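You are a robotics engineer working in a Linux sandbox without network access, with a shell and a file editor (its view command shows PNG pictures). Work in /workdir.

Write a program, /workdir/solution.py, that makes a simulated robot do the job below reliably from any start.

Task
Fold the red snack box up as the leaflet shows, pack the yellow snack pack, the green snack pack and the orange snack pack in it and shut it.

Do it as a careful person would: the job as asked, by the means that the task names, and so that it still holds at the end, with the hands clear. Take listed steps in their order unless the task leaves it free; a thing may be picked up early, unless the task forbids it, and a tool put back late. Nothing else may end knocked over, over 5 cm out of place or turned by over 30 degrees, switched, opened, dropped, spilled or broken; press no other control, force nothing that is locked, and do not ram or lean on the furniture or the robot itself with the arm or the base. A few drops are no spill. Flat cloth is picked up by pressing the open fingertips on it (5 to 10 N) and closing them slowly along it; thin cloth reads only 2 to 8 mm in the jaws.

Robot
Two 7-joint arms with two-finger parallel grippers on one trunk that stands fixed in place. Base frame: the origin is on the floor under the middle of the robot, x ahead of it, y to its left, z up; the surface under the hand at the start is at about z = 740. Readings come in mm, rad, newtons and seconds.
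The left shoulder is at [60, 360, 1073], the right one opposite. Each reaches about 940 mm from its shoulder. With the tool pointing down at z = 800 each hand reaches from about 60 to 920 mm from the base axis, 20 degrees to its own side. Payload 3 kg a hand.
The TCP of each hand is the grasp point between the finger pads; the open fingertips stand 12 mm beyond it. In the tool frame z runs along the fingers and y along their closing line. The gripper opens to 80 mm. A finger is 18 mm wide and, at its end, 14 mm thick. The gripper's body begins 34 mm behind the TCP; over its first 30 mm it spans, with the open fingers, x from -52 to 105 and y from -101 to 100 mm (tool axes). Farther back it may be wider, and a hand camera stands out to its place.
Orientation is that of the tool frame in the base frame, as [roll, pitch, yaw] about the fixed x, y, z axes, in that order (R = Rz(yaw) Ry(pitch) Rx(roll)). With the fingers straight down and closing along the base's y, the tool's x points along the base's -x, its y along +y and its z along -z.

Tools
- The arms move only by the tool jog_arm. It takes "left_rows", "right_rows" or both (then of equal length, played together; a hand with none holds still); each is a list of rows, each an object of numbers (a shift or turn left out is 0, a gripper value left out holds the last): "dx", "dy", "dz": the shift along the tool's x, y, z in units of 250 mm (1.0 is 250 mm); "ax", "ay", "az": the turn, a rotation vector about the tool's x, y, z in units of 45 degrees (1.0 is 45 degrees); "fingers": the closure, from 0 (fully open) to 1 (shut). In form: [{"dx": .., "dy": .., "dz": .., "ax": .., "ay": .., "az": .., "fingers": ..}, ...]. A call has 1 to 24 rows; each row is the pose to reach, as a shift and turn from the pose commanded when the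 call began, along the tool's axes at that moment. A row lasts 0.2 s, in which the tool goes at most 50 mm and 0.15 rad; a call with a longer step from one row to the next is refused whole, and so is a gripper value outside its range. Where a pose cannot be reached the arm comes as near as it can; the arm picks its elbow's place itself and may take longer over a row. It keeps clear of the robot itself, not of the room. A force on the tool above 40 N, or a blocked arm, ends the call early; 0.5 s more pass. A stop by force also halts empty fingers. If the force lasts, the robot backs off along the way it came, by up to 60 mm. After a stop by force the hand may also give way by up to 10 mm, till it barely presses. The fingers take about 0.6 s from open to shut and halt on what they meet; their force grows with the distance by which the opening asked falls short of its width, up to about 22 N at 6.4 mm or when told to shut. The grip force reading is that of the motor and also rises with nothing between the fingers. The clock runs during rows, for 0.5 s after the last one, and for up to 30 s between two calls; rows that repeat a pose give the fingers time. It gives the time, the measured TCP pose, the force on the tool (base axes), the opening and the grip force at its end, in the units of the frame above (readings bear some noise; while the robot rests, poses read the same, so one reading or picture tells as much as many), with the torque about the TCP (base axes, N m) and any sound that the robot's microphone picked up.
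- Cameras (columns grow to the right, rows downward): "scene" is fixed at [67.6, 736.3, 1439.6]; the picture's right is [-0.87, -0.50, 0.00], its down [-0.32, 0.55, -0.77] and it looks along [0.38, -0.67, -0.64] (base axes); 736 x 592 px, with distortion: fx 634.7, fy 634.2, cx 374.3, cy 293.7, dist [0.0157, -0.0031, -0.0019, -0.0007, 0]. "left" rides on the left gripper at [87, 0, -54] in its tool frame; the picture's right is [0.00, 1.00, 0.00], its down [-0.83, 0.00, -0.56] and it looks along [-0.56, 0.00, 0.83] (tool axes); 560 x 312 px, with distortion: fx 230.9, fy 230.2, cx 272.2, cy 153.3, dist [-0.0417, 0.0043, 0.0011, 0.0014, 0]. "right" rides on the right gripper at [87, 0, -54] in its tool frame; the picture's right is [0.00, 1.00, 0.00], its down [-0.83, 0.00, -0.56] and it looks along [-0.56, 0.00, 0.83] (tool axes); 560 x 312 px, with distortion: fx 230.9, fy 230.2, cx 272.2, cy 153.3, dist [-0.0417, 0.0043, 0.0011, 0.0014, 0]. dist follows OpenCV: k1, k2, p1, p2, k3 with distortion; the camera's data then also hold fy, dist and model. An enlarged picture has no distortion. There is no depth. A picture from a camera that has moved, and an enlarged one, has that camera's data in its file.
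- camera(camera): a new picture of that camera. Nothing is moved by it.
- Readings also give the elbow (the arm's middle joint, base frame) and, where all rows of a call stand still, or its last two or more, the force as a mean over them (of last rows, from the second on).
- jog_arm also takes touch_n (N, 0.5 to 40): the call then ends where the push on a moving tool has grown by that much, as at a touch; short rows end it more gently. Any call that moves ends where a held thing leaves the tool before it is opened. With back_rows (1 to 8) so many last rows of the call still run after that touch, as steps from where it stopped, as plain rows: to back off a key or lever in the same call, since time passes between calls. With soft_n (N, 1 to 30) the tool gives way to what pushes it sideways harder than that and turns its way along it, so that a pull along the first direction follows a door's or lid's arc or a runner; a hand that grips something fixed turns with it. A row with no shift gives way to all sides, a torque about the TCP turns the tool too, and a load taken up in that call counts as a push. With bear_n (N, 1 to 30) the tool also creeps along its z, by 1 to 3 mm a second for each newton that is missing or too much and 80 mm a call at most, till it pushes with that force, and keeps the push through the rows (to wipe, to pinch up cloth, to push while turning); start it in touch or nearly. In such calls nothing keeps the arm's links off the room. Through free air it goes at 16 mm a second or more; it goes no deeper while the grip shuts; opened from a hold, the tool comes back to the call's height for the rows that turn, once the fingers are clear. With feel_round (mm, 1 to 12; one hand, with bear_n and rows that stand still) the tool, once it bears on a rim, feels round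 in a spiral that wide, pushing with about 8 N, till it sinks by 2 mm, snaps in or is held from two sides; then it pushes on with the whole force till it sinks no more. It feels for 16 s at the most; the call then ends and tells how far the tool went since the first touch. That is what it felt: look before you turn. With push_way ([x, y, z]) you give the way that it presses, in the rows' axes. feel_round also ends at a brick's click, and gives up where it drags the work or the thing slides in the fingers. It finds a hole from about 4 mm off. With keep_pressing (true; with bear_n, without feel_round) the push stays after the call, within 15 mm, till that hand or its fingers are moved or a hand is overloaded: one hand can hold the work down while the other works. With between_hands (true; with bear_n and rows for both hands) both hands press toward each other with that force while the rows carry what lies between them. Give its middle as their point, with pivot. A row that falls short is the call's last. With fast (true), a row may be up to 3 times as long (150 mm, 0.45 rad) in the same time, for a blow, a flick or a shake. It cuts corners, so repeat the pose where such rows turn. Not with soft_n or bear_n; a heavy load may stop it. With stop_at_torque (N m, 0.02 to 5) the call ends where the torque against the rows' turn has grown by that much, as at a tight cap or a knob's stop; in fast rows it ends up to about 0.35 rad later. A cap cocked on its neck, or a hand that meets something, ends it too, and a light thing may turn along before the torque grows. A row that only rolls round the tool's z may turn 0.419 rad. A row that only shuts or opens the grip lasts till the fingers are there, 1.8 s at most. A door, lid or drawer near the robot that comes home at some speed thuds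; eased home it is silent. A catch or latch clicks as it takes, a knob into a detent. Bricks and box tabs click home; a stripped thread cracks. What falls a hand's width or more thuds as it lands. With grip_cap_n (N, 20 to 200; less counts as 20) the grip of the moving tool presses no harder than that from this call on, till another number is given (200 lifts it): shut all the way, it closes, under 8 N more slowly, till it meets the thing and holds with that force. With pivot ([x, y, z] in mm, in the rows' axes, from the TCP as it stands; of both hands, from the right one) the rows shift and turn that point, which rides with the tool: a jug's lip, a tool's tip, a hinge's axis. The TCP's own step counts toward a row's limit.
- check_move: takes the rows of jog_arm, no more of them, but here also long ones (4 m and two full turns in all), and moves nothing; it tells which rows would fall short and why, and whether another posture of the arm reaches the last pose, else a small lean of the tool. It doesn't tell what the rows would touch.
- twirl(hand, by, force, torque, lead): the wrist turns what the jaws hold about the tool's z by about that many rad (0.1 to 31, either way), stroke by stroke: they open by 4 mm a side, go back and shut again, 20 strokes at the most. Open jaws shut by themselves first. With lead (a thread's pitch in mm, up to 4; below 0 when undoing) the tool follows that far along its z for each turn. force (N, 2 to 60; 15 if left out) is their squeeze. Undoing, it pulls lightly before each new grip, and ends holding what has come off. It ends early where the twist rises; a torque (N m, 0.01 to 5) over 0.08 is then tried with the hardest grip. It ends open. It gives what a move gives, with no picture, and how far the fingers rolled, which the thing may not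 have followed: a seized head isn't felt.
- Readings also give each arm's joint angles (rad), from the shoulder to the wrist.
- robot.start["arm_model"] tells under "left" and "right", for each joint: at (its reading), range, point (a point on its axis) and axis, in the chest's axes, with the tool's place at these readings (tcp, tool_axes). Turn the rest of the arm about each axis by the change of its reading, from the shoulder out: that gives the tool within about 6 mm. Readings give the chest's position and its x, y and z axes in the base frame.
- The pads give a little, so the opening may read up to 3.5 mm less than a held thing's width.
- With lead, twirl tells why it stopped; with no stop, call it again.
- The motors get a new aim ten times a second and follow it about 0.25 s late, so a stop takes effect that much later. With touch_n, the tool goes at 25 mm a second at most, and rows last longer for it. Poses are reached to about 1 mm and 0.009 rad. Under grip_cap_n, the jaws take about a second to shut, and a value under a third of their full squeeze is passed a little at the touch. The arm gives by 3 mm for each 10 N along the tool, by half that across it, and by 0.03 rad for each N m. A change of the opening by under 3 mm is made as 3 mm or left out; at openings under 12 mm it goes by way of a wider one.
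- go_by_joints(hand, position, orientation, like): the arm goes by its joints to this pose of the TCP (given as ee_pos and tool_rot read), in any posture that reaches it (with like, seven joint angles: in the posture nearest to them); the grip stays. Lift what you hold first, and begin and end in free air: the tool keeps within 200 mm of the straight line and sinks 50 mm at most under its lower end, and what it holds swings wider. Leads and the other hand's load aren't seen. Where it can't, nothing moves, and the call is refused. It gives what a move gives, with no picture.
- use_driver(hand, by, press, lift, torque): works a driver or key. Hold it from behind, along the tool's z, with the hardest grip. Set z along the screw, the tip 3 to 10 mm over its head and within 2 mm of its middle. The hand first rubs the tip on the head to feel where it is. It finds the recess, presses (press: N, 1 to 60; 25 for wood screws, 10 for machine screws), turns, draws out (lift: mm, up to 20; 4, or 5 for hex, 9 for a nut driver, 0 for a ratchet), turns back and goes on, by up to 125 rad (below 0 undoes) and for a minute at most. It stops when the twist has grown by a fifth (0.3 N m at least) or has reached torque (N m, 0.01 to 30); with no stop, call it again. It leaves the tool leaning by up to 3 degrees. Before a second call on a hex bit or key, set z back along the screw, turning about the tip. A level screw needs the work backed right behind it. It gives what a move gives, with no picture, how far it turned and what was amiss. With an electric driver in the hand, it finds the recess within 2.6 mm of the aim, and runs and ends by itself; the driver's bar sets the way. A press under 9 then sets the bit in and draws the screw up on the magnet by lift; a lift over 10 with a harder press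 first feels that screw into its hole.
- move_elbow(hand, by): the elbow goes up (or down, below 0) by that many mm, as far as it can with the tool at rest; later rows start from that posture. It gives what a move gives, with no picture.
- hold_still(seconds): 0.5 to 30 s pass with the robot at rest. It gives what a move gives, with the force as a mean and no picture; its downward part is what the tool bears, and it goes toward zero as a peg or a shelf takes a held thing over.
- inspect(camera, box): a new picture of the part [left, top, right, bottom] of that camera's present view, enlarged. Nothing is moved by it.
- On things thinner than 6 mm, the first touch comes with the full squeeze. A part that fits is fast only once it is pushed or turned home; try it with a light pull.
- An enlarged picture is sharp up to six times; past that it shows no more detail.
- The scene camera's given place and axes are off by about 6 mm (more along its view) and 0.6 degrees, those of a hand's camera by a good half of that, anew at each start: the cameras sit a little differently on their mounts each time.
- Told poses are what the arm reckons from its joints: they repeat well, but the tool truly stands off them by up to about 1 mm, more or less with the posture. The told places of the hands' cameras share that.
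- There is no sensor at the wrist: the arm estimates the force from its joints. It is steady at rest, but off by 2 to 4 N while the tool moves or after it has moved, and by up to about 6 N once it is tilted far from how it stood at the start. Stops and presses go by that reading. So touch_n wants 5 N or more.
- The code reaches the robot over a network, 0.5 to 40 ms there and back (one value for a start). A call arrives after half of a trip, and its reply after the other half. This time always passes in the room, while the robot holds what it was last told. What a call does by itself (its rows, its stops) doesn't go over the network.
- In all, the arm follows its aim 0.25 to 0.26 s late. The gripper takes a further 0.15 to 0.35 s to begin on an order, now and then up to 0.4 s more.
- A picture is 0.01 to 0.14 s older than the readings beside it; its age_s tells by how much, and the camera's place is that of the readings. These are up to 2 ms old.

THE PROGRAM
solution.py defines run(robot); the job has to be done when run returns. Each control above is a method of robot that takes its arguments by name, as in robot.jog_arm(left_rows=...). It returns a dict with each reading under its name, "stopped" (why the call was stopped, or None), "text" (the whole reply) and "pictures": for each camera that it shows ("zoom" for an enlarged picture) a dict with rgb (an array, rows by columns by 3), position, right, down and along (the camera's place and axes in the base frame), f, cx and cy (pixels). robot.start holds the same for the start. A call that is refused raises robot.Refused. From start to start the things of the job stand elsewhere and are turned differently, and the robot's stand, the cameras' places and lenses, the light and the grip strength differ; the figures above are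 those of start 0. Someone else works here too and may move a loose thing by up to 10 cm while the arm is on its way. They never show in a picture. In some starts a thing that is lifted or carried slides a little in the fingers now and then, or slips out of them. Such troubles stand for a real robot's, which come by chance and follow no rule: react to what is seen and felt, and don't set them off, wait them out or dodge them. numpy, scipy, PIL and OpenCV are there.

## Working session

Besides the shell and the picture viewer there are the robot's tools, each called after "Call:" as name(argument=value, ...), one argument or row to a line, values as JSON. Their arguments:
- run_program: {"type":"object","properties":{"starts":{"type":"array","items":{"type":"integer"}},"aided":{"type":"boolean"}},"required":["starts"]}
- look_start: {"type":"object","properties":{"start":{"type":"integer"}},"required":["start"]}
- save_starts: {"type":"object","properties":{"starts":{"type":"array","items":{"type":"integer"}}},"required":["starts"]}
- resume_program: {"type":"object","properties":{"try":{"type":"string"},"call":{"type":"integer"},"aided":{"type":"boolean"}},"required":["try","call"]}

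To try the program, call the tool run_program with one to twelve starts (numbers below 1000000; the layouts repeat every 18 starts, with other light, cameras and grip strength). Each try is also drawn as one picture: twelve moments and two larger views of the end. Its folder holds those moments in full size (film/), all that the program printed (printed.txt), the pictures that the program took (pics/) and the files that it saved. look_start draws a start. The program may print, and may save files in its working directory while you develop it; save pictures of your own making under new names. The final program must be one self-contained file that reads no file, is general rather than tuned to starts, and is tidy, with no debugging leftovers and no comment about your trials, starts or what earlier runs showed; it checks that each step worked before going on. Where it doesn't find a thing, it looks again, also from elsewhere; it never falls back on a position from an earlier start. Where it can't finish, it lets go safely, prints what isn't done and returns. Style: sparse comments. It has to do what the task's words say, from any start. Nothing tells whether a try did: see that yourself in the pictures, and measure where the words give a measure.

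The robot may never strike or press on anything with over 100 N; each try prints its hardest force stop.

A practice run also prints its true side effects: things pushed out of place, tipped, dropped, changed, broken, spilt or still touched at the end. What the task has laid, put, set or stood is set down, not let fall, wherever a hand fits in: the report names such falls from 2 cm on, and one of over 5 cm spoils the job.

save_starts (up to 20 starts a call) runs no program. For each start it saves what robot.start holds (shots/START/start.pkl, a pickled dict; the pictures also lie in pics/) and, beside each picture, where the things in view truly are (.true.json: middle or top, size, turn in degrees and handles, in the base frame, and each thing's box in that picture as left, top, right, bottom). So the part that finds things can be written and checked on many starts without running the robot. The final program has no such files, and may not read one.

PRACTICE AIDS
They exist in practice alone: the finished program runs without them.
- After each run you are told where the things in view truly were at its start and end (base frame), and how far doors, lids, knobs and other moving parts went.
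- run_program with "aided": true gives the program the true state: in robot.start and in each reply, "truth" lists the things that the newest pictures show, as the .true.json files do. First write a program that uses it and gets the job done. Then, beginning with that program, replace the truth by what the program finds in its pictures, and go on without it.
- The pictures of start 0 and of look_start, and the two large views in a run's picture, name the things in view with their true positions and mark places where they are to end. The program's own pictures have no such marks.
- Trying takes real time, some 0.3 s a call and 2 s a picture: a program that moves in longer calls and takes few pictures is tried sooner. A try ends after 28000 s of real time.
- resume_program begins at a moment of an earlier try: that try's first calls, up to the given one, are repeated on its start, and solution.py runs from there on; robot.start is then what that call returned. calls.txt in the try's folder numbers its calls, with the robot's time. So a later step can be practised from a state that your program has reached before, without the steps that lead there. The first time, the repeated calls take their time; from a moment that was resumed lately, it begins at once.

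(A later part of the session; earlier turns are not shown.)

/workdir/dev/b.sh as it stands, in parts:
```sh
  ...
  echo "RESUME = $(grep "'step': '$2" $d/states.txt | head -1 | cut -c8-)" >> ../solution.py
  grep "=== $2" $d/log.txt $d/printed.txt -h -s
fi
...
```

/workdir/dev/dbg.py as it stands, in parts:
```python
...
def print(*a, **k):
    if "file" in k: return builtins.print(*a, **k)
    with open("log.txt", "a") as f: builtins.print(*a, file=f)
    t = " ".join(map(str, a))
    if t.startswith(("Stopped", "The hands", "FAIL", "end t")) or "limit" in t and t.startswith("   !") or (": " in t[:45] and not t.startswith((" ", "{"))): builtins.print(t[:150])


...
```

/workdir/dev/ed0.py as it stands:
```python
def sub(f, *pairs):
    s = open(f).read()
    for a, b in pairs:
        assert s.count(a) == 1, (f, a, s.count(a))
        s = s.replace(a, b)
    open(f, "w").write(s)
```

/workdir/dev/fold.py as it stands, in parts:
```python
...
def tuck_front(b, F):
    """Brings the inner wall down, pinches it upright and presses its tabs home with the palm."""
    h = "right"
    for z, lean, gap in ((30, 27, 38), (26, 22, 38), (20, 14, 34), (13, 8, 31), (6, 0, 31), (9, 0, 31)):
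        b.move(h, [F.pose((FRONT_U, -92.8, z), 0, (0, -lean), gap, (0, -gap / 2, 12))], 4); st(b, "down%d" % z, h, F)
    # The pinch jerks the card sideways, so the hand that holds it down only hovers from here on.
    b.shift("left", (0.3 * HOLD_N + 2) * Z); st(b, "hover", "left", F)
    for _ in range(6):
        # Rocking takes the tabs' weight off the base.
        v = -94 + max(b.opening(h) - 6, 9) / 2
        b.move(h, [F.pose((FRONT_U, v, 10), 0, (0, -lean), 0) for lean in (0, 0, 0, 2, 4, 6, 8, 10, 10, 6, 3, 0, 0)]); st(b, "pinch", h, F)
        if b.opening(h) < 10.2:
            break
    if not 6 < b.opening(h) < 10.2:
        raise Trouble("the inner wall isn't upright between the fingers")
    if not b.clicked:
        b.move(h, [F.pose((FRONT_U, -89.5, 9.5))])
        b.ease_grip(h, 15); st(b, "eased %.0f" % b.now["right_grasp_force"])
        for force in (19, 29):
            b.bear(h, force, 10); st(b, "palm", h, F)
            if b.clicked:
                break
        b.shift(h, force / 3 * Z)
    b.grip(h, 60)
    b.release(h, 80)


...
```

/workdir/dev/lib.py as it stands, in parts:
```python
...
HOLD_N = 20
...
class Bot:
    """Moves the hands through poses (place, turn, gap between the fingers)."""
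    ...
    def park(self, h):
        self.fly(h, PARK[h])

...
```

Call:
run_program(
  starts=[1,2,3,5,115,117],
  aided=true,
)

```text
start 1: the program ran to its end; ended at 579 s after 278 calls; force stops 0; side effects: none; picture: runs/076_start1/film.png
truly, at the start (base frame, mm): red snack box middle [436.0, 122.0, 753.0], turned 0.0 degrees; yellow snack pack middle [596.0, -211.0, 762.0], turned 39.0 degrees; red snack box inside top [436.0, 123.0, 755.0], turned 0.0 degrees; green snack pack middle [434.0, -172.0, 762.0], turned -92.0 degrees; orange snack pack middle [322.0, -156.0, 762.0], turned -100.0 degrees; red snack box right back ear middle [548.0, 237.0, 753.0], turned to 0.0 degrees (shut 90.0, open 0.0); red snack box back wall middle [437.0, 238.0, 753.0], turned to -0.0 degrees (shut 90.0, open 0.0); red snack box right side middle [547.0, 121.0, 753.0], turned to 0.0 degrees (shut 90.0, open 0.0); order box board middle [436.0, 128.0, 746.0], turned -90.0 degrees; red snack box right lid wing middle [539.0, 351.0, 753.0], turned to 0.0 degrees (shut 90.0, open 0.0); red snack box lid middle [438.0, 349.0, 753.0], turned to 0.0 degrees (shut 90.0, open 0.0); red snack box left back ear middle [326.0, 238.0, 753.0], turned to 0.0 degrees (shut 90.0, open 0.0); red snack box left side middle [325.0, 123.0, 753.0], turned to 0.0 degrees (shut 90.0, open 0.0); red snack box right front ear middle [546.0, 3.0, 753.0], turned to -0.0 degrees (shut 90.0, open 0.0); red snack box front wall middle [435.0, 5.0, 753.0], turned to -0.0 degrees (shut 90.0, open 0.0); red snack box left lid wing middle [337.0, 353.0, 753.0], turned to 0.0 degrees (shut 90.0, open 0.0)
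truly, at the end (base frame, mm): red snack box middle [394.0, 140.0, 753.0], turned -1.0 degrees; yellow snack pack middle [395.0, 98.0, 765.0], turned -1.0 degrees; red snack box inside top [394.0, 142.0, 755.0], turned -1.0 degrees; green snack pack middle [392.0, 140.0, 765.0], turned 179.0 degrees; orange snack pack middle [394.0, 186.0, 765.0], turned 179.0 degrees; red snack box lid flap middle [402.0, 474.0, 754.0], turned to 0.1 degrees (shut 90.0, open 0.0); red snack box lid middle [400.0, 367.0, 753.0], turned to -0.0 degrees (shut 90.0, open 0.0); red snack box right lid wing middle [501.0, 368.0, 754.0], turned to 0.4 degrees (shut 90.0, open 0.0); red snack box left lid wing middle [299.0, 373.0, 754.0], turned to 0.1 degrees (shut 90.0, open 0.0); red snack box back wall middle [397.0, 256.0, 753.0], turned to 0.0 degrees (shut 90.0, open 0.0); red snack box right back ear middle [455.0, 228.0, 778.0], turned to 88.8 degrees (shut 90.0, open 0.0); red snack box left back ear middle [338.0, 230.0, 777.0], turned to 89.0 degrees (shut 90.0, open 0.0); red snack box right side middle [481.0, 138.0, 778.0], turned to 90.6 degrees (shut 90.0, open 0.0)
truly, parts that move: red snack box right back ear turns from 90 (shut) to 0 (open) degrees: 0 at the start, -59 to 153.7 on the way, 88.8 at the end; red snack box back wall turns from 90 (shut) to 0 (open) degrees: -0 at the start, -1 to 0.8 on the way, 0 at the end; red snack box right side turns from 90 (shut) to 0 (open) degrees: 0 at the start, 0 to 154.8 on the way, 90.6 at the end; red snack box right lid wing turns from 90 (shut) to 0 (open) degrees: 0 at the start, 0 to 0.4 on the way, 0.4 at the end; red snack box lid turns from 90 (shut) to 0 (open) degrees: 0 at the start, 0 to 0.9 on the way, -0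 at the end; red snack box left back ear turns from 90 (shut) to 0 (open) degrees: 0 at the start, -72.8 to 153.4 on the way, 89 at the end; red snack box left side turns from 90 (shut) to 0 (open) degrees: 0 at the start, 0 to 159.1 on the way, 91.5 at the end; red snack box right front ear turns from 90 (shut) to 0 (open) degrees: -0 at the start, -51.9 to 153.3 on the way, 89.6 at the end
end t=578 box 394,140,753 y-1 t0 fS=91 nBE=89 fBE=89 BW=0 LID=-0 nW=0 fW=0 FL=0

start 2: the program ran to its end; ended at 600 s after 287 calls; force stops 0; side effects: none; picture: runs/076_start2/film.png
truly, at the start (base frame, mm): red snack box middle [447.0, 275.0, 753.0], turned -5.0 degrees; yellow snack pack middle [596.0, -65.0, 762.0], turned -53.0 degrees; red snack box inside top [447.0, 277.0, 755.0], turned -5.0 degrees; green snack pack middle [489.0, -92.0, 762.0], turned -92.0 degrees; orange snack pack middle [359.0, -80.0, 762.0], turned -108.0 degrees; red snack box right back ear middle [568.0, 380.0, 753.0], turned to 0.0 degrees (shut 90.0, open 0.0); red snack box right lid wing middle [569.0, 495.0, 753.0], turned to 0.0 degrees (shut 90.0, open 0.0); red snack box back wall middle [458.0, 391.0, 753.0], turned to -0.0 degrees (shut 90.0, open 0.0); red snack box lid middle [468.0, 502.0, 753.0], turned to 0.0 degrees (shut 90.0, open 0.0); red snack box inner wall middle [431.0, 104.0, 753.0], turned to 0.0 degrees (shut 90.0, open 0.0); red snack box wall top middle [433.0, 132.0, 753.0], turned to -0.0 degrees (shut 90.0, open 0.0); red snack box right side middle [558.0, 265.0, 753.0], turned to 0.0 degrees (shut 90.0, open 0.0); red snack box right front ear middle [546.0, 148.0, 753.0], turned to -0.0 degrees (shut 90.0, open 0.0);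 red snack box left lid wing middle [368.0, 514.0, 753.0], turned to 0.0 degrees (shut 90.0, open 0.0); red snack box left back ear middle [347.0, 401.0, 753.0], turned to 0.0 degrees (shut 90.0, open 0.0); red snack box lid flap middle [478.0, 608.0, 753.0], turned to -0.0 degrees (shut 90.0, open 0.0)
truly, at the end (base frame, mm): red snack box middle [420.0, 133.0, 753.0], turned 0.0 degrees; yellow snack pack middle [421.0, 90.0, 765.0], turned 0.0 degrees; red snack box inside top [420.0, 134.0, 755.0], turned 0.0 degrees; green snack pack middle [420.0, 132.0, 765.0], turned 180.0 degrees; orange snack pack middle [419.0, 178.0, 765.0], turned -180.0 degrees; red snack box lid flap middle [420.0, 466.0, 754.0], turned to 0.1 degrees (shut 90.0, open 0.0); red snack box lid middle [420.0, 360.0, 753.0], turned to -0.0 degrees (shut 90.0, open 0.0); red snack box right lid wing middle [521.0, 363.0, 754.0], turned to 0.3 degrees (shut 90.0, open 0.0); red snack box left lid wing middle [319.0, 363.0, 754.0], turned to 0.0 degrees (shut 90.0, open 0.0); red snack box back wall middle [420.0, 249.0, 753.0], turned to 0.0 degrees (shut 90.0, open 0.0); red snack box right back ear middle [479.0, 221.0, 778.0], turned to 89.2 degrees (shut 90.0, open 0.0); red snack box left back ear middle [362.0, 221.0, 777.0], turned to 89.6 degrees (shut 90.0, open 0.0); order box board middle [490.0, 208.0, 746.0], turned -90.0 degrees
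truly, parts that move: red snack box right back ear turns from 90 (shut) to 0 (open) degrees: 0 at the start, -59.8 to 154 on the way, 89.2 at the end; red snack box right lid wing turns from 90 (shut) to 0 (open) degrees: 0 at the start, 0 to 0.3 on the way, 0.3 at the end; red snack box back wall turns from 90 (shut) to 0 (open) degrees: -0 at the start, -0.5 to 1.7 on the way, 0 at the end; red snack box lid turns from 90 (shut) to 0 (open) degrees: 0 at the start, -0.1 to 0.5 on the way, -0 at the end; red snack box inner wall turns from 90 (shut) to 0 (open) degrees: 0 at the start, -0.5 to 99.9 on the way, 92 at the end; red snack box wall top turns from 90 (shut) to 0 (open) degrees: -0 at the start, -0.1 to 98.7 on the way, 87.1 at the end; red snack box right side turns from 90 (shut) to 0 (open) degrees: 0 at the start, 0 to 155 on the way, 90.6 at the end; red snack box right front ear turns from 90 (shut) to 0 (open) degrees: -0 at the start, -52.2 to 154 on the way, 89.6 at the end
end t=600 box 420,133,753 y0 t0 nBE=90 fBE=89 BW=0 LID=-0 nW=0 fW=0 FL=0

start 3: the program ran to its end; ended at 604 s after 300 calls; force stops 1, the hardest at 40 N; side effects: none; picture: runs/076_start3/film.png
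truly, at the start (base frame, mm): red snack box middle [432.0, 202.0, 753.0], turned 0.0 degrees; yellow snack pack middle [563.0, -95.0, 762.0], turned -63.0 degrees; red snack box inside top [432.0, 203.0, 755.0], turned 0.0 degrees; green snack pack middle [431.0, -92.0, 762.0], turned -92.0 degrees; orange snack pack middle [294.0, -81.0, 762.0], turned -100.0 degrees; red snack box right back ear middle [543.0, 317.0, 753.0], turned to 0.0 degrees (shut 90.0, open 0.0); red snack box right side middle [543.0, 201.0, 753.0], turned to 0.0 degrees (shut 90.0, open 0.0); red snack box right lid wing middle [533.0, 432.0, 753.0], turned to 0.0 degrees (shut 90.0, open 0.0); red snack box back wall middle [432.0, 318.0, 753.0], turned to -0.0 degrees (shut 90.0, open 0.0); order box board middle [432.0, 208.0, 746.0], turned -90.0 degrees; red snack box lid middle [432.0, 429.0, 753.0], turned to 0.0 degrees (shut 90.0, open 0.0); order box leaflet middle [800.0, 113.0, 873.0], turned -72.0 degrees; red snack box right front ear middle [542.0, 84.0, 753.0], turned to -0.0 degrees (shut 90.0, open 0.0); red snack box left back ear middle [321.0, 318.0, 753.0], turned to 0.0 degrees (shut 90.0, open 0.0); red snack box front wall middle [431.0, 85.0, 753.0], turned to -0.0 degrees (shut 90.0, open 0.0); red snack box lid flap middle [432.0, 535.0, 753.0], turned to 0.0 degrees (shut 90.0, open 0.0)
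truly, at the end (base frame, mm): red snack box middle [385.0, 139.0, 753.0], turned 0.0 degrees; yellow snack pack middle [382.0, 96.0, 765.0], turned 0.0 degrees; red snack box inside top [385.0, 141.0, 755.0], turned 0.0 degrees; green snack pack middle [382.0, 138.0, 765.0], turned -180.0 degrees; orange snack pack middle [382.0, 185.0, 765.0], turned 180.0 degrees; red snack box lid flap middle [384.0, 473.0, 754.0], turned to 1.0 degrees (shut 90.0, open 0.0); red snack box right lid wing middle [486.0, 370.0, 754.0], turned to 0.2 degrees (shut 90.0, open 0.0); red snack box lid middle [384.0, 366.0, 753.0], turned to -0.0 degrees (shut 90.0, open 0.0); red snack box left lid wing middle [283.0, 369.0, 754.0], turned to 0.1 degrees (shut 90.0, open 0.0); red snack box back wall middle [385.0, 255.0, 753.0], turned to 0.0 degrees (shut 90.0, open 0.0); red snack box right back ear middle [443.0, 228.0, 778.0], turned to 88.3 degrees (shut 90.0, open 0.0); red snack box left back ear middle [326.0, 228.0, 777.0], turned to 89.1 degrees (shut 90.0, open 0.0); order box board middle [432.0, 208.0, 746.0], turned -90.0 degrees; red snack box right side middle [471.0, 139.0, 778.0], turned to 90.6 degrees (shut 90.0, open 0.0)
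truly, parts that move: red snack box right back ear turns from 90 (shut) to 0 (open) degrees: 0 at the start, -60.5 to 152.6 on the way, 88.3 at the end; red snack box right side turns from 90 (shut) to 0 (open) degrees: 0 at the start, 0 to 155.3 on the way, 90.6 at the end; red snack box right lid wing turns from 90 (shut) to 0 (open) degrees: 0 at the start, 0 to 0.2 on the way, 0.2 at the end; red snack box back wall turns from 90 (shut) to 0 (open) degrees: -0 at the start, -1 to 1.5 on the way, 0 at the end; red snack box lid turns from 90 (shut) to 0 (open) degrees: 0 at the start, 0 to 1.4 on the way, -0 at the end; red snack box right front ear turns from 90 (shut) to 0 (open) degrees: -0 at the start, -52.7 to 152.3 on the way, 89.6 at the end; red snack box left back ear turns from 90 (shut) to 0 (open) degrees: 0 at the start, -71.3 to 154.1 on the way, 89.1 at the end; red snack box front wall turns from 90 (shut) to 0 (open) degrees: -0 at the start, -1.1 to 90.5 on the way, 89.4 at the end
   ! t=47.8 stopped in row 2 (left hand): the force on the tool passed its limit at 40 N  L[ 0.   1.  -2.4] R[-1.  0. -1.]
draw the blank clear: stopped in row 2 (left hand): the force on the tool passed its limit at 40 N (the readings are from after the stop); the command
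FAIL call 33 t=48 box 432,202,753 y0 t0 
end t=604 box 385,139,753 y0 t0 fS=91 nBE=89 fBE=88 BW=0 LID=-0 nW=0 fW=0 FL=1

start 5: the program ran to its end; ended at 615 s after 300 calls; force stops 0; side effects: none; picture: runs/076_start5/film.png
truly, at the start (base frame, mm): red snack box middle [636.0, 153.0, 753.0], turned -1.0 degrees; yellow snack pack middle [758.0, -195.0, 762.0], turned 14.0 degrees; red snack box inside top [636.0, 155.0, 755.0], turned -1.0 degrees; green snack pack middle [720.0, -82.0, 762.0], turned 11.0 degrees; orange snack pack middle [479.0, -183.0, 762.0], turned -68.0 degrees; red snack box left side middle [525.0, 154.0, 753.0], turned to 0.0 degrees (shut 90.0, open 0.0); red snack box left back ear middle [526.0, 270.0, 753.0], turned to 0.0 degrees (shut 90.0, open 0.0); red snack box left front ear middle [524.0, 37.0, 753.0], turned to -0.0 degrees (shut 90.0, open 0.0); order box board middle [636.0, 160.0, 746.0], turned -91.0 degrees; red snack box back wall middle [637.0, 270.0, 753.0], turned to -0.0 degrees (shut 90.0, open 0.0); red snack box front wall middle [635.0, 37.0, 753.0], turned to -0.0 degrees (shut 90.0, open 0.0); red snack box inner wall middle [635.0, -18.0, 753.0], turned to 0.0 degrees (shut 90.0, open 0.0); red snack box wall top middle [635.0, 9.0, 753.0], turned to -0.0 degrees (shut 90.0, open 0.0); red snack box left lid wing middle [537.0, 385.0, 753.0], turned to 0.0 degrees (shut 90.0, open 0.0); red snack box right side middle [747.0, 152.0, 753.0], turned to 0.0 degrees (shut 90.0, open 0.0); red snack box lid middle [638.0, 381.0, 753.0], turned to 0.0 degrees (shut 90.0, open 0.0)
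truly, at the end (base frame, mm): red snack box middle [568.0, 101.0, 753.0], turned 0.0 degrees; yellow snack pack middle [566.0, 59.0, 765.0], turned 0.0 degrees; red snack box inside top [568.0, 103.0, 755.0], turned 0.0 degrees; green snack pack middle [567.0, 101.0, 765.0], turned 0.0 degrees; orange snack pack middle [567.0, 148.0, 765.0], turned 0.0 degrees; red snack box lid flap middle [568.0, 435.0, 754.0], turned to 0.2 degrees (shut 90.0, open 0.0); red snack box left lid wing middle [467.0, 331.0, 754.0], turned to 0.1 degrees (shut 90.0, open 0.0); red snack box lid middle [568.0, 328.0, 753.0], turned to -0.0 degrees (shut 90.0, open 0.0); red snack box right lid wing middle [669.0, 332.0, 754.0], turned to 0.3 degrees (shut 90.0, open 0.0); red snack box left back ear middle [509.0, 189.0, 777.0], turned to 89.4 degrees (shut 90.0, open 0.0); red snack box back wall middle [568.0, 217.0, 753.0], turned to 0.0 degrees (shut 90.0, open 0.0); red snack box right back ear middle [627.0, 190.0, 778.0], turned to 88.6 degrees (shut 90.0, open 0.0); red snack box left front ear middle [511.0, 13.0, 777.0], turned to 89.6 degrees (shut 90.0, open 0.0); red snack box wall top middle [568.0, 13.0, 803.0], turned to 86.3 degrees (shut 90.0, open 0.0)
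truly, parts that move: red snack box left side turns from 90 (shut) to 0 (open) degrees: 0 at the start, 0 to 157.7 on the way, 91.2 at the end; red snack box left back ear turns from 90 (shut) to 0 (open) degrees: 0 at the start, -68.3 to 153.3 on the way, 89.4 at the end; red snack box left front ear turns from 90 (shut) to 0 (open) degrees: -0 at the start, -68.3 to 154.5 on the way, 89.6 at the end; red snack box back wall turns from 90 (shut) to 0 (open) degrees: -0 at the start, -1.1 to 1.1 on the way, 0 at the end; red snack box front wall turns from 90 (shut) to 0 (open) degrees: -0 at the start, -0 to 90.5 on the way, 89.4 at the end; red snack box inner wall turns from 90 (shut) to 0 (open) degrees: 0 at the start, -0.6 to 105.4 on the way, 92.9 at the end; red snack box wall top turns from 90 (shut) to 0 (open) degrees: -0 at the start, -0.1 to 98.5 on the way, 86.3 at the end; red snack box left lid wing turns from 90 (shut) to 0 (open) degrees: 0 at the start, 0 to 0.1 on the way, 0.1 at the end
end t=615 box 568,101,753 y0 t0 nFE=90 nBE=89 fBE=89 WT=86 BW=0 LID=-0 nW=0 fW=0 FL=0

start 115: the program ran to its end; ended at 573 s after 279 calls; force stops 0; side effects: none; picture: runs/076_start115/film.png
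truly, at the start (base frame, mm): red snack box middle [445.0, 163.0, 753.0], turned 0.0 degrees; yellow snack pack middle [530.0, -130.0, 762.0], turned -87.0 degrees; red snack box inside top [445.0, 165.0, 755.0], turned 0.0 degrees; green snack pack middle [626.0, -151.0, 758.0], turned -90.0 degrees; orange snack pack middle [452.0, -127.0, 762.0], turned -100.0 degrees; red snack box back wall middle [445.0, 280.0, 753.0], turned to -0.0 degrees (shut 90.0, open 0.0); red snack box right back ear middle [556.0, 279.0, 753.0], turned to 0.0 degrees (shut 90.0, open 0.0); red snack box right side middle [556.0, 163.0, 753.0], turned to 0.0 degrees (shut 90.0, open 0.0); order box board middle [445.0, 170.0, 746.0], turned -90.0 degrees; red snack box lid middle [445.0, 391.0, 753.0], turned to 0.0 degrees (shut 90.0, open 0.0); red snack box right lid wing middle [546.0, 394.0, 753.0], turned to 0.0 degrees (shut 90.0, open 0.0); red snack box left back ear middle [334.0, 279.0, 753.0], turned to 0.0 degrees (shut 90.0, open 0.0); red snack box left side middle [334.0, 163.0, 753.0], turned to 0.0 degrees (shut 90.0, open 0.0); red snack box left lid wing middle [344.0, 394.0, 753.0], turned to 0.0 degrees (shut 90.0, open 0.0); red snack box front wall middle [445.0, 47.0, 753.0], turned to -0.0 degrees (shut 90.0, open 0.0); red snack box right front ear middle [556.0, 46.0, 753.0], turned to -0.0 degrees (shut 90.0, open 0.0)
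truly, at the end (base frame, mm): red snack box middle [401.0, 148.0, 753.0], turned -1.0 degrees; yellow snack pack middle [396.0, 107.0, 765.0], turned -2.0 degrees; red snack box inside top [401.0, 150.0, 755.0], turned -1.0 degrees; green snack pack middle [399.0, 149.0, 765.0], turned 178.0 degrees; orange snack pack middle [403.0, 194.0, 765.0], turned 178.0 degrees; red snack box lid flap middle [408.0, 482.0, 754.0], turned to 1.4 degrees (shut 90.0, open 0.0); red snack box lid middle [406.0, 375.0, 753.0], turned to -0.0 degrees (shut 90.0, open 0.0); red snack box right lid wing middle [507.0, 376.0, 754.0], turned to 0.2 degrees (shut 90.0, open 0.0); red snack box left lid wing middle [305.0, 381.0, 754.0], turned to 0.1 degrees (shut 90.0, open 0.0); red snack box back wall middle [403.0, 264.0, 753.0], turned to 0.0 degrees (shut 90.0, open 0.0); red snack box right back ear middle [462.0, 236.0, 778.0], turned to 88.0 degrees (shut 90.0, open 0.0); red snack box left back ear middle [344.0, 238.0, 777.0], turned to 88.5 degrees (shut 90.0, open 0.0); order box board middle [445.0, 170.0, 746.0], turned -90.0 degrees; red snack box right side middle [487.0, 146.0, 778.0], turned to 90.3 degrees (shut 90.0, open 0.0); red snack box left side middle [315.0, 150.0, 778.0], turned to 91.4 degrees (shut 90.0, open 0.0)
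truly, parts that move: red snack box back wall turns from 90 (shut) to 0 (open) degrees: -0 at the start, -0.2 to 1.4 on the way, 0 at the end; red snack box right back ear turns from 90 (shut) to 0 (open) degrees: 0 at the start, -59.7 to 152.4 on the way, 88 at the end; red snack box right side turns from 90 (shut) to 0 (open) degrees: 0 at the start, 0 to 155 on the way, 90.3 at the end; red snack box lid turns from 90 (shut) to 0 (open) degrees: 0 at the start, 0 to 1.6 on the way, -0 at the end; red snack box right lid wing turns from 90 (shut) to 0 (open) degrees: 0 at the start, 0 to 0.2 on the way, 0.2 at the end; red snack box left back ear turns from 90 (shut) to 0 (open) degrees: 0 at the start, -71.7 to 152.7 on the way, 88.5 at the end; red snack box left side turns from 90 (shut) to 0 (open) degrees: 0 at the start, 0 to 158.8 on the way, 91.4 at the end; red snack box left lid wing turns from 90 (shut) to 0 (open) degrees: 0 at the start, 0 to 0.1 on the way, 0.1 at the end
end t=573 box 401,148,753 y-1 t0 nS=91 fS=90 nBE=88 fBE=88 BW=0 LID=-0 nW=0 fW=0 FL=1

start 117: the program ran to its end; ended at 548 s after 271 calls; force stops 0; side effects: none; picture: runs/076_start117/film.png
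truly, at the start (base frame, mm): red snack box middle [445.0, 163.0, 753.0], turned 0.0 degrees; yellow snack pack middle [611.0, -149.0, 762.0], turned 39.0 degrees; red snack box inside top [445.0, 165.0, 755.0], turned 0.0 degrees; green snack pack middle [496.0, -148.0, 762.0], turned 81.0 degrees; orange snack pack middle [318.0, -174.0, 762.0], turned -69.0 degrees; red snack box right back ear middle [556.0, 279.0, 753.0], turned to 0.0 degrees (shut 90.0, open 0.0); red snack box back wall middle [445.0, 280.0, 753.0], turned to -0.0 degrees (shut 90.0, open 0.0); red snack box right lid wing middle [546.0, 394.0, 753.0], turned to 0.0 degrees (shut 90.0, open 0.0); order box leaflet middle [748.0, 200.0, 873.0], turned -82.0 degrees; red snack box right side middle [556.0, 164.0, 753.0], turned to 0.0 degrees (shut 90.0, open 0.0); red snack box lid middle [445.0, 391.0, 753.0], turned to 0.0 degrees (shut 90.0, open 0.0); order box board middle [445.0, 170.0, 746.0], turned -90.0 degrees; red snack box inner wall middle [445.0, -8.0, 753.0], turned to 0.0 degrees (shut 90.0, open 0.0); red snack box wall top middle [445.0, 19.0, 753.0], turned to -0.0 degrees (shut 90.0, open 0.0); red snack box right front ear middle [556.0, 46.0, 753.0], turned to -0.0 degrees (shut 90.0, open 0.0); red snack box left back ear middle [334.0, 279.0, 753.0], turned to 0.0 degrees (shut 90.0, open 0.0)
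truly, at the end (base frame, mm): red snack box middle [400.0, 150.0, 753.0], turned -1.0 degrees; yellow snack pack middle [399.0, 107.0, 765.0], turned 0.0 degrees; red snack box inside top [400.0, 152.0, 755.0], turned -1.0 degrees; green snack pack middle [401.0, 149.0, 765.0], turned 0.0 degrees; orange snack pack middle [403.0, 194.0, 765.0], turned -1.0 degrees; red snack box lid flap middle [405.0, 484.0, 754.0], turned to 0.1 degrees (shut 90.0, open 0.0); red snack box lid middle [403.0, 377.0, 753.0], turned to -0.0 degrees (shut 90.0, open 0.0); red snack box right lid wing middle [505.0, 379.0, 754.0], turned to 0.3 degrees (shut 90.0, open 0.0); red snack box left lid wing middle [302.0, 382.0, 754.0], turned to 0.1 degrees (shut 90.0, open 0.0); red snack box back wall middle [402.0, 266.0, 753.0], turned to 0.0 degrees (shut 90.0, open 0.0); red snack box right back ear middle [460.0, 238.0, 778.0], turned to 88.3 degrees (shut 90.0, open 0.0); red snack box left back ear middle [343.0, 240.0, 777.0], turned to 88.8 degrees (shut 90.0, open 0.0); order box board middle [445.0, 170.0, 746.0], turned -90.0 degrees; red snack box right side middle [486.0, 149.0, 778.0], turned to 90.4 degrees (shut 90.0, open 0.0); red snack box left side middle [314.0, 151.0, 778.0], turned to 91.4 degrees (shut 90.0, open 0.0)
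truly, parts that move: red snack box right back ear turns from 90 (shut) to 0 (open) degrees: 0 at the start, -59.9 to 153 on the way, 88.3 at the end; red snack box back wall turns from 90 (shut) to 0 (open) degrees: -0 at the start, -0.3 to 1.3 on the way, 0 at the end; red snack box right lid wing turns from 90 (shut) to 0 (open) degrees: 0 at the start, 0 to 0.3 on the way, 0.3 at the end; red snack box right side turns from 90 (shut) to 0 (open) degrees: 0 at the start, 0 to 155.1 on the way, 90.4 at the end; red snack box lid turns from 90 (shut) to 0 (open) degrees: 0 at the start, 0 to 0.7 on the way, -0 at the end; red snack box inner wall turns from 90 (shut) to 0 (open) degrees: 0 at the start, -0.6 to 105.1 on the way, 91.8 at the end; red snack box wall top turns from 90 (shut) to 0 (open) degrees: -0 at the start, -0.1 to 98.5 on the way, 87.3 at the end; red snack box right front ear turns from 90 (shut) to 0 (open) degrees: -0 at the start, -52.6 to 153.8 on the way, 89.6 at the end
end t=548 box 400,150,753 y-1 t0 nS=91 fS=90 nBE=89 fBE=88 BW=0 LID=-0 nW=0 fW=0 FL=0
```

```bash
cd /workdir; grep -H -E "^hover|^pinch |HEARD.*click|^palm|^released|^down t|^grip |^seat" runs/076*/log.txt | sed 's#runs/076_##; s#/log.txt##' | cut -c1-130; grep -n "def drag_blank" -A10 dev/fold.py
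```

```text
start1:hover t=376 [ 14.9 128.3   3.5] F[0.5 0.3 1. ] gap 79.2/0N box 395,145,755 y-1 t1 
start1:pinch t=381 [-11.9 -82.2   9.9] F[ 0.   0.3 -0.4] gap 9.2/19N box 395,152,755 y-1 t0 nFE=90 WT=71 IW=109
start1:   HEARD heard: click, click
start1:palm t=385 [-10.9 -89.4   6.4] F[-2.4 -3.7 20.6] gap 9.4/14N box 395,144,754 y-1 t0 WT=81 IW=100
start1:released t=391 box 394,143,753 y-1 t0 IW=98
start1:seat t=415 [-46.9 -82.   52.1] F[-2.6 -0.1 14.2] gap 0.0/17N box 394,144,753 y-1 t0 WT=87 IW=92
start1:seat t=422 [ 45.7 -81.6  52. ] F[-1.4 -2.  14.9] gap 0.0/17N box 394,144,753 y-1 t0 
start1:down t=444 [ 0.1 -0.2  2.5] F[0.3 0.5 2.1] gap 72.2/0N box 394,144,753 y-1 t0 
start1:grip 41.2 8N t=446 [ 0.1 -0.2  2.4] F[0.5 0.5 2. ] gap 41.2/8N box 394,144,753 y-1 t0 
start1:down t=492 [0.3 0.5 2.1] F[1.1 0.6 1.8] gap 72.0/0N box 394,140,753 y-1 t0  bw~-0
start1:grip 41.3 8N t=494 [0.4 0.5 2.1] F[1.  0.3 2.1] gap 41.3/8N box 394,140,753 y-1 t0  bw~-0
start1:down t=539 [0.5 0.9 2.9] F[-0.2  0.5  2. ] gap 71.8/0N box 394,141,753 y-1 t0  bw~-0
start1:grip 41.2 8N t=540 [0.5 0.9 2.9] F[-0.3  0.5  1.9] gap 41.2/8N box 394,141,753 y-1 t0  bw~-0
start115:hover t=363 [ 14.8 131.    4.6] F[-1.4  0.8  0.4] gap 79.8/0N box 401,163,754 y-1 t0 
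start115:pinch t=366 [-12.1 -82.5  10.1] F[-0.8 -0.3  2. ] gap 9.1/44N box 402,168,754 y-1 t0 WT=78 IW=102
start115:   HEARD heard: click, click
start115:palm t=370 [-11.4 -89.2   5.8] F[-3.9 -1.9 19.9] gap 9.5/14N box 402,162,754 y-1 t0 WT=81 IW=99
start115:released t=376 box 401,161,753 y-1 t0 IW=98
start115:seat t=400 [-45.1 -81.   51.2] F[-1.1 -0.4 15.3] gap 0.0/33N box 401,161,753 y-1 t0 fS=90 WT=86 IW=93
start115:seat t=408 [ 45.4 -81.4  51.3] F[-3.3 -1.4 15. ] gap 0.0/34N box 401,162,753 y-1 t0 
start115:down t=430 [ 0.2 -0.8  2.9] F[-0.4  0.   1.3] gap 71.8/0N box 401,162,754 y-1 t0  bw~-0
start115:grip 40.7 16N t=431 [ 0.4 -0.8  2.9] F[-0.6 -0.5  0.8] gap 40.7/16N box 401,162,754 y-1 t0  bw~-0
start115:down t=492 [ 0.2 -0.   2.9] F[-0.3  1.5  0.8] gap 71.8/0N box 401,150,753 y-1 t0 
start115:grip 43.7 34N t=494 [ 0.1 -0.   2.9] F[-0.2  1.5  0.7] gap 43.7/34N box 401,150,753 y-1 t0 
start115:down t=534 [ 1.1 -0.2  2.3] F[-0.6 -1.3  1.4] gap 71.4/0N box 401,149,753 y-1 t0  bw~-0
start115:grip 40.7 18N t=536 [ 1.1 -0.3  2.3] F[-0.7 -1.3  1.4] gap 40.7/18N box 401,149,753 y-1 t0  bw~-0
start117:hover t=354 [ 15.  129.7   4.8] F[1.2 0.9 0.2] gap 79.7/0N box 400,156,754 y-1 t0 
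start117:pinch t=357 [-11.7 -82.6  10.4] F[-0.4  0.6 -0.1] gap 9.3/42N box 400,162,754 y-1 t0 WT=75 IW=105
start117:   HEARD heard: click, click
start117:palm t=361 [-11.2 -88.7   6.1] F[-2.2 -3.6 17.9] gap 9.3/14N box 400,156,754 y-1 t0 WT=81 IW=99
start117:released t=367 box 400,155,754 y-1 t0 
start117:seat t=390 [-48.7 -81.8  51.5] F[-4.  -0.4 15.6] gap 0.0/33N box 400,156,753 y-1 t0 WT=87 IW=92
start117:seat t=397 [ 45.4 -80.5  51.7] F[-3.4 -1.7 14.8] gap 0.0/33N box 400,156,753 y-1 t0 
start117:down t=419 [ 0.7 -0.4  2.7] F[-0.2  0.8  0. ] gap 71.6/0N box 400,156,753 y-1 t0 
start117:grip 40.9 17N t=420 [ 0.7 -0.4  2.7] F[-0.4  0.8  0. ] gap 40.9/17N box 400,156,753 y-1 t0 
start117:down t=465 [-0.3 -0.4  2.9] F[0.5 1.5 1.1] gap 71.6/0N box 400,151,753 y-1 t0  bw~-0
start117:grip 40.9 17N t=467 [-0.2 -0.4  2.8] F[ 1.   0.6 -0.1] gap 40.9/17N box 400,151,753 y-1 t0  bw~-0
start117:down t=510 [-0.3  0.6  2.6] F[ 1.2 -0.8 -0.2] gap 71.9/0N box 400,150,753 y-1 t0 
start117:grip 40.9 16N t=512 [-0.3  0.6  2.6] F[ 1.3 -0.7 -0.1] gap 40.9/16N box 400,150,753 y-1 t0 
start2:hover t=368 [ 13.7 129.6   3.5] F[ 1.2  0.2 -0.6] gap 80.0/0N box 425,243,754 y-4 t0 
start2:   HEARD heard: click, click
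start2:pinch t=371 [-11.6 -81.5   8.9] F[-0.2 -0.5 -0.4] gap 9.3/28N box 426,250,755 y-4 t1 WT=81 IW=100
start2:released t=376 box 426,250,753 y-4 t0 
start2:seat t=400 [-45.7 -81.3  52. ] F[-0.9 -0.9 15. ] gap 0.0/15N box 426,250,753 y-4 t0 WT=87 IW=92
start2:seat t=408 [ 46.3 -81.9  51.8] F[-2.8 -4.4 16.1] gap 0.0/15N box 426,250,753 y-4 t0 
start2:down t=456 [-0.9  0.5  3.1] F[-0.5 -0.1  1.5] gap 71.9/0N box 420,149,753 y0 t0  bw~-0
start2:grip 41.2 11N t=458 [-0.9  0.5  3. ] F[-0.3 -0.1  1.5] gap 41.2/11N box 420,149,753 y0 t0  bw~-0
start2:down t=516 [-0.  -0.2  2.1] F[0.3 0.1 1.6] gap 71.9/0N box 420,135,753 y0 t0  bw~-0
start2:grip 41.2 12N t=518 [-0.2 -0.1  2.2] F[0.2 0.1 1.2] gap 41.2/12N box 420,135,753 y0 t0  bw~-0
start2:down t=561 [ 0.  -0.3  2.6] F[ 0.3 -0.8  0.7] gap 71.9/0N box 420,133,753 y0 t0  bw~-0
start2:grip 41.2 11N t=563 [-0.1 -0.3  2.7] F[ 0.1 -0.8  0.6] gap 41.2/11N box 420,133,753 y0 t0  bw~-0
start3:hover t=372 [ 15.2 130.6   3.6] F[-1.3  0.2 -1.7] gap 80.0/0N box 392,213,754 y-1 t0 
start3:pinch t=376 [-11.1 -81.9  10. ] F[-1.  -0.2 -1.1] gap 10.2/14N box 393,219,754 y-1 t0 WT=70 IW=108
start3:   HEARD heard: click, click
start3:pinch t=379 [-11.5 -89.8  10.2] F[-0.5 -0.9 -0.3] gap 9.5/23N box 392,211,754 y-1 t0 WT=81 IW=100
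start3:released t=383 box 392,211,754 y-1 t0 
start3:seat t=407 [-44.  -81.7  52.6] F[-3.6  0.1 14.7] gap 0.0/16N box 392,212,753 y-1 t0 WT=86 IW=93
start3:seat t=414 [ 46.  -80.7  52.7] F[-5.  -1.4 14.9] gap 0.0/16N box 392,212,753 y-1 t0 
start3:down t=462 [-0.3  0.6  2.1] F[-0.5  0.8  0. ] gap 72.0/0N box 385,151,754 y0 t0  bw~-0
start3:grip 41.5 11N t=463 [-0.3  0.6  2.1] F[-0.5  0.9  0. ] gap 41.5/11N box 385,151,754 y0 t0  bw~-0
start3:down t=521 [0.3 0.7 2.7] F[-0.8 -0.4 -0.4] gap 72.2/0N box 385,140,753 y0 t0  bw~-0
start3:grip 41.5 11N t=522 [0.3 0.7 2.7] F[-0.8 -0.5 -0.3] gap 41.5/11N box 385,140,753 y0 t0  bw~-0
start3:down t=567 [0.1 0.6 2.9] F[-0.1 -1.2  0.6] gap 72.0/0N box 385,139,753 y0 t0  bw~-0
start3:grip 41.2 9N t=568 [0.1 0.6 2.9] F[ 0.  -1.2  0.6] gap 41.2/9N box 385,139,753 y0 t0  bw~-0
start5:hover t=372 [ 14.7 130.2   2.5] F[0.1 0.4 2.8] gap 79.4/0N box 576,154,753 y-1 t0 
start5:pinch t=375 [-11.5 -82.4   9.7] F[-1.7 -3.4  5.5] gap 12.7/18N box 576,158,753 y-1 t0 WT=69 IW=105
start5:   HEARD heard: click, click
start5:pinch t=378 [-11.3 -90.4   9. ] F[1.5 0.8 1. ] gap 9.5/21N box 576,152,754 y-1 t0 WT=81 IW=100
start5:released t=382 box 576,152,753 y-1 t0 
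start5:seat t=408 [-44.2 -82.2  51.8] F[-2.9 -3.7 14.5] gap 0.0/16N box 576,152,753 y-1 t0 WT=85 IW=94
start5:seat t=414 [ 46.8 -80.3  51.7] F[-3.6 -1.8 14.6] gap 0.0/16N box 576,152,753 y-1 t0 
start5:down t=463 [-0.7  0.9  1.9] F[ 0.6 -0.3  3.5] gap 72.1/0N box 568,108,753 y0 t0  bw~-0
start5:grip 41.3 12N t=465 [0.1 1.1 1.8] F[ 0.4 -0.7  3.4] gap 41.3/12N box 568,108,753 y0 t0  bw~0
start5:down t=531 [0.6 0.4 3.4] F[ 0.3 -1.1  2.4] gap 71.8/0N box 568,101,753 y0 t0 
start5:grip 41.3 12N t=532 [0.6 0.4 3.3] F[ 0.2 -1.3  2.8] gap 41.3/12N box 568,101,753 y0 t0 
start5:down t=576 [-0.1 -0.5  2.3] F[-0.5 -0.2  1.3] gap 71.8/0N box 568,101,753 y0 t0  bw~-0
start5:grip 41.3 12N t=578 [-0.1 -0.4  2.3] F[-0.3 -0.3  1.4] gap 41.3/12N box 568,101,753 y0 t0  bw~-0
37:def drag_blank(b, way):
38-    """Draws the blank through the frames in `way`."""
39-    land(b, "left", way[0].pose((0, 30, 3), gap=80))
40-    b.bear("left", 15)
41-    z = way[0].local(b.cmd["left"][0])[2] - TIP[2]
42-    b.move("left", [G.pose((0, 30, z)) for G in way], 10, bear_n=15); st(b, "dragged", "left")
43-    b.release("left")
44-
45-
46-def fold_panel(b, h, H, width, top, side=0):
47-    """Folds a panel to `top` and lets it spring back. H lies on its hinge, with x away from the panel."""
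```

```bash
cd /workdir; ls pics dev/*.png 2>/dev/null | head -40; ls runs/001*/pics runs/002*/pics | head -30
```

```text
pics:ls: cannot access 'runs/001*/pics': No such file or directory
ls: cannot access 'runs/002*/pics': No such file or directory
```

```bash
cd /workdir; ls runs | head -8; for d in $(ls -d runs/* | head -4); do echo $d; ls $d/pics | head -20; done; ls /tmp/*.png | head -20
```

```text
002_start4
003_start4
004_start4
005_start4
006_start4
007_start4
008_start4
009_start4
runs/002_start4
runs/003_start4
runs/004_start4
runs/005_start4
/tmp/a.png
/tmp/b.png
/tmp/m.png
/tmp/m0.png
/tmp/m1.pngls: cannot access 'runs/002_start4/pics': No such file or directory
ls: cannot access 'runs/003_start4/pics': No such file or directory
ls: cannot access 'runs/004_start4/pics': No such file or directory
ls: cannot access 'runs/005_start4/pics': No such file or directory
```

```bash
cd /workdir; cat > solution.py <<'E'
def run(robot):
    robot.inspect(camera="scene", box=[30, 90, 340, 340])
E
python3 - <<'E'
from PIL import Image
im=Image.open("/workdir/start0/pics/000_scene.png"); print(im.size)
E
```

```text
(736, 592)
```

View /workdir/runs/075_start115/film/00_0s.png

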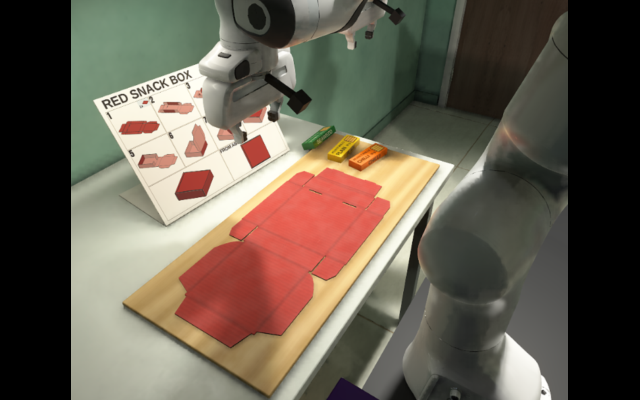

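```bash
cd /workdir/dev; python3 - <<'E'
from ed0 import sub
sub("fold.py", ("(0.3 * HOLD_N + 2) * Z", "(0.3 * HOLD_N + 3) * Z"), ("for G in way], 10, bear_n=15)", "for G in way], 6, bear_n=15)"))
E
python3 fin.py; cd ..; wc -l solution.py; find . -iname "*leaf*" | head; find . -name "*zoom*.png" | head -5; find . -name "*zoom*.png" | wc -l; ls -la pics | head; python3 - <<'E'
from PIL import Image
im=Image.open("/workdir/runs/075_start115/film/10_769s.png"); print(im.size)
E
```

```text
unused: []
undefined: []
1282 lines; 0 over 120; 0 over 130; semicolons: []
1281 solution.py
./runs/073_start111/pics/212_zoom.png
./runs/073_start111/pics/371_zoom.png
./runs/064_start1/pics/465_zoom.png
./runs/068_start14/pics/476_zoom.png
./runs/016_start4/pics/102_zoom.png
58
total 8
drwxr-xr-x 2 agent agent 4096 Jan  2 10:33 .
drwxr-xr-x 8 agent agent 4096 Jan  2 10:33 ..
(640, 400)
```

```bash
cd /workdir; cp solution.py dev/old/final3.py; cat >> solution.py <<'E'


def run(robot):
    b = Bot(robot)
    b.park("left")
    robot.inspect(camera="scene", box=[30, 80, 340, 340])
E
```

```text
(no output)
```

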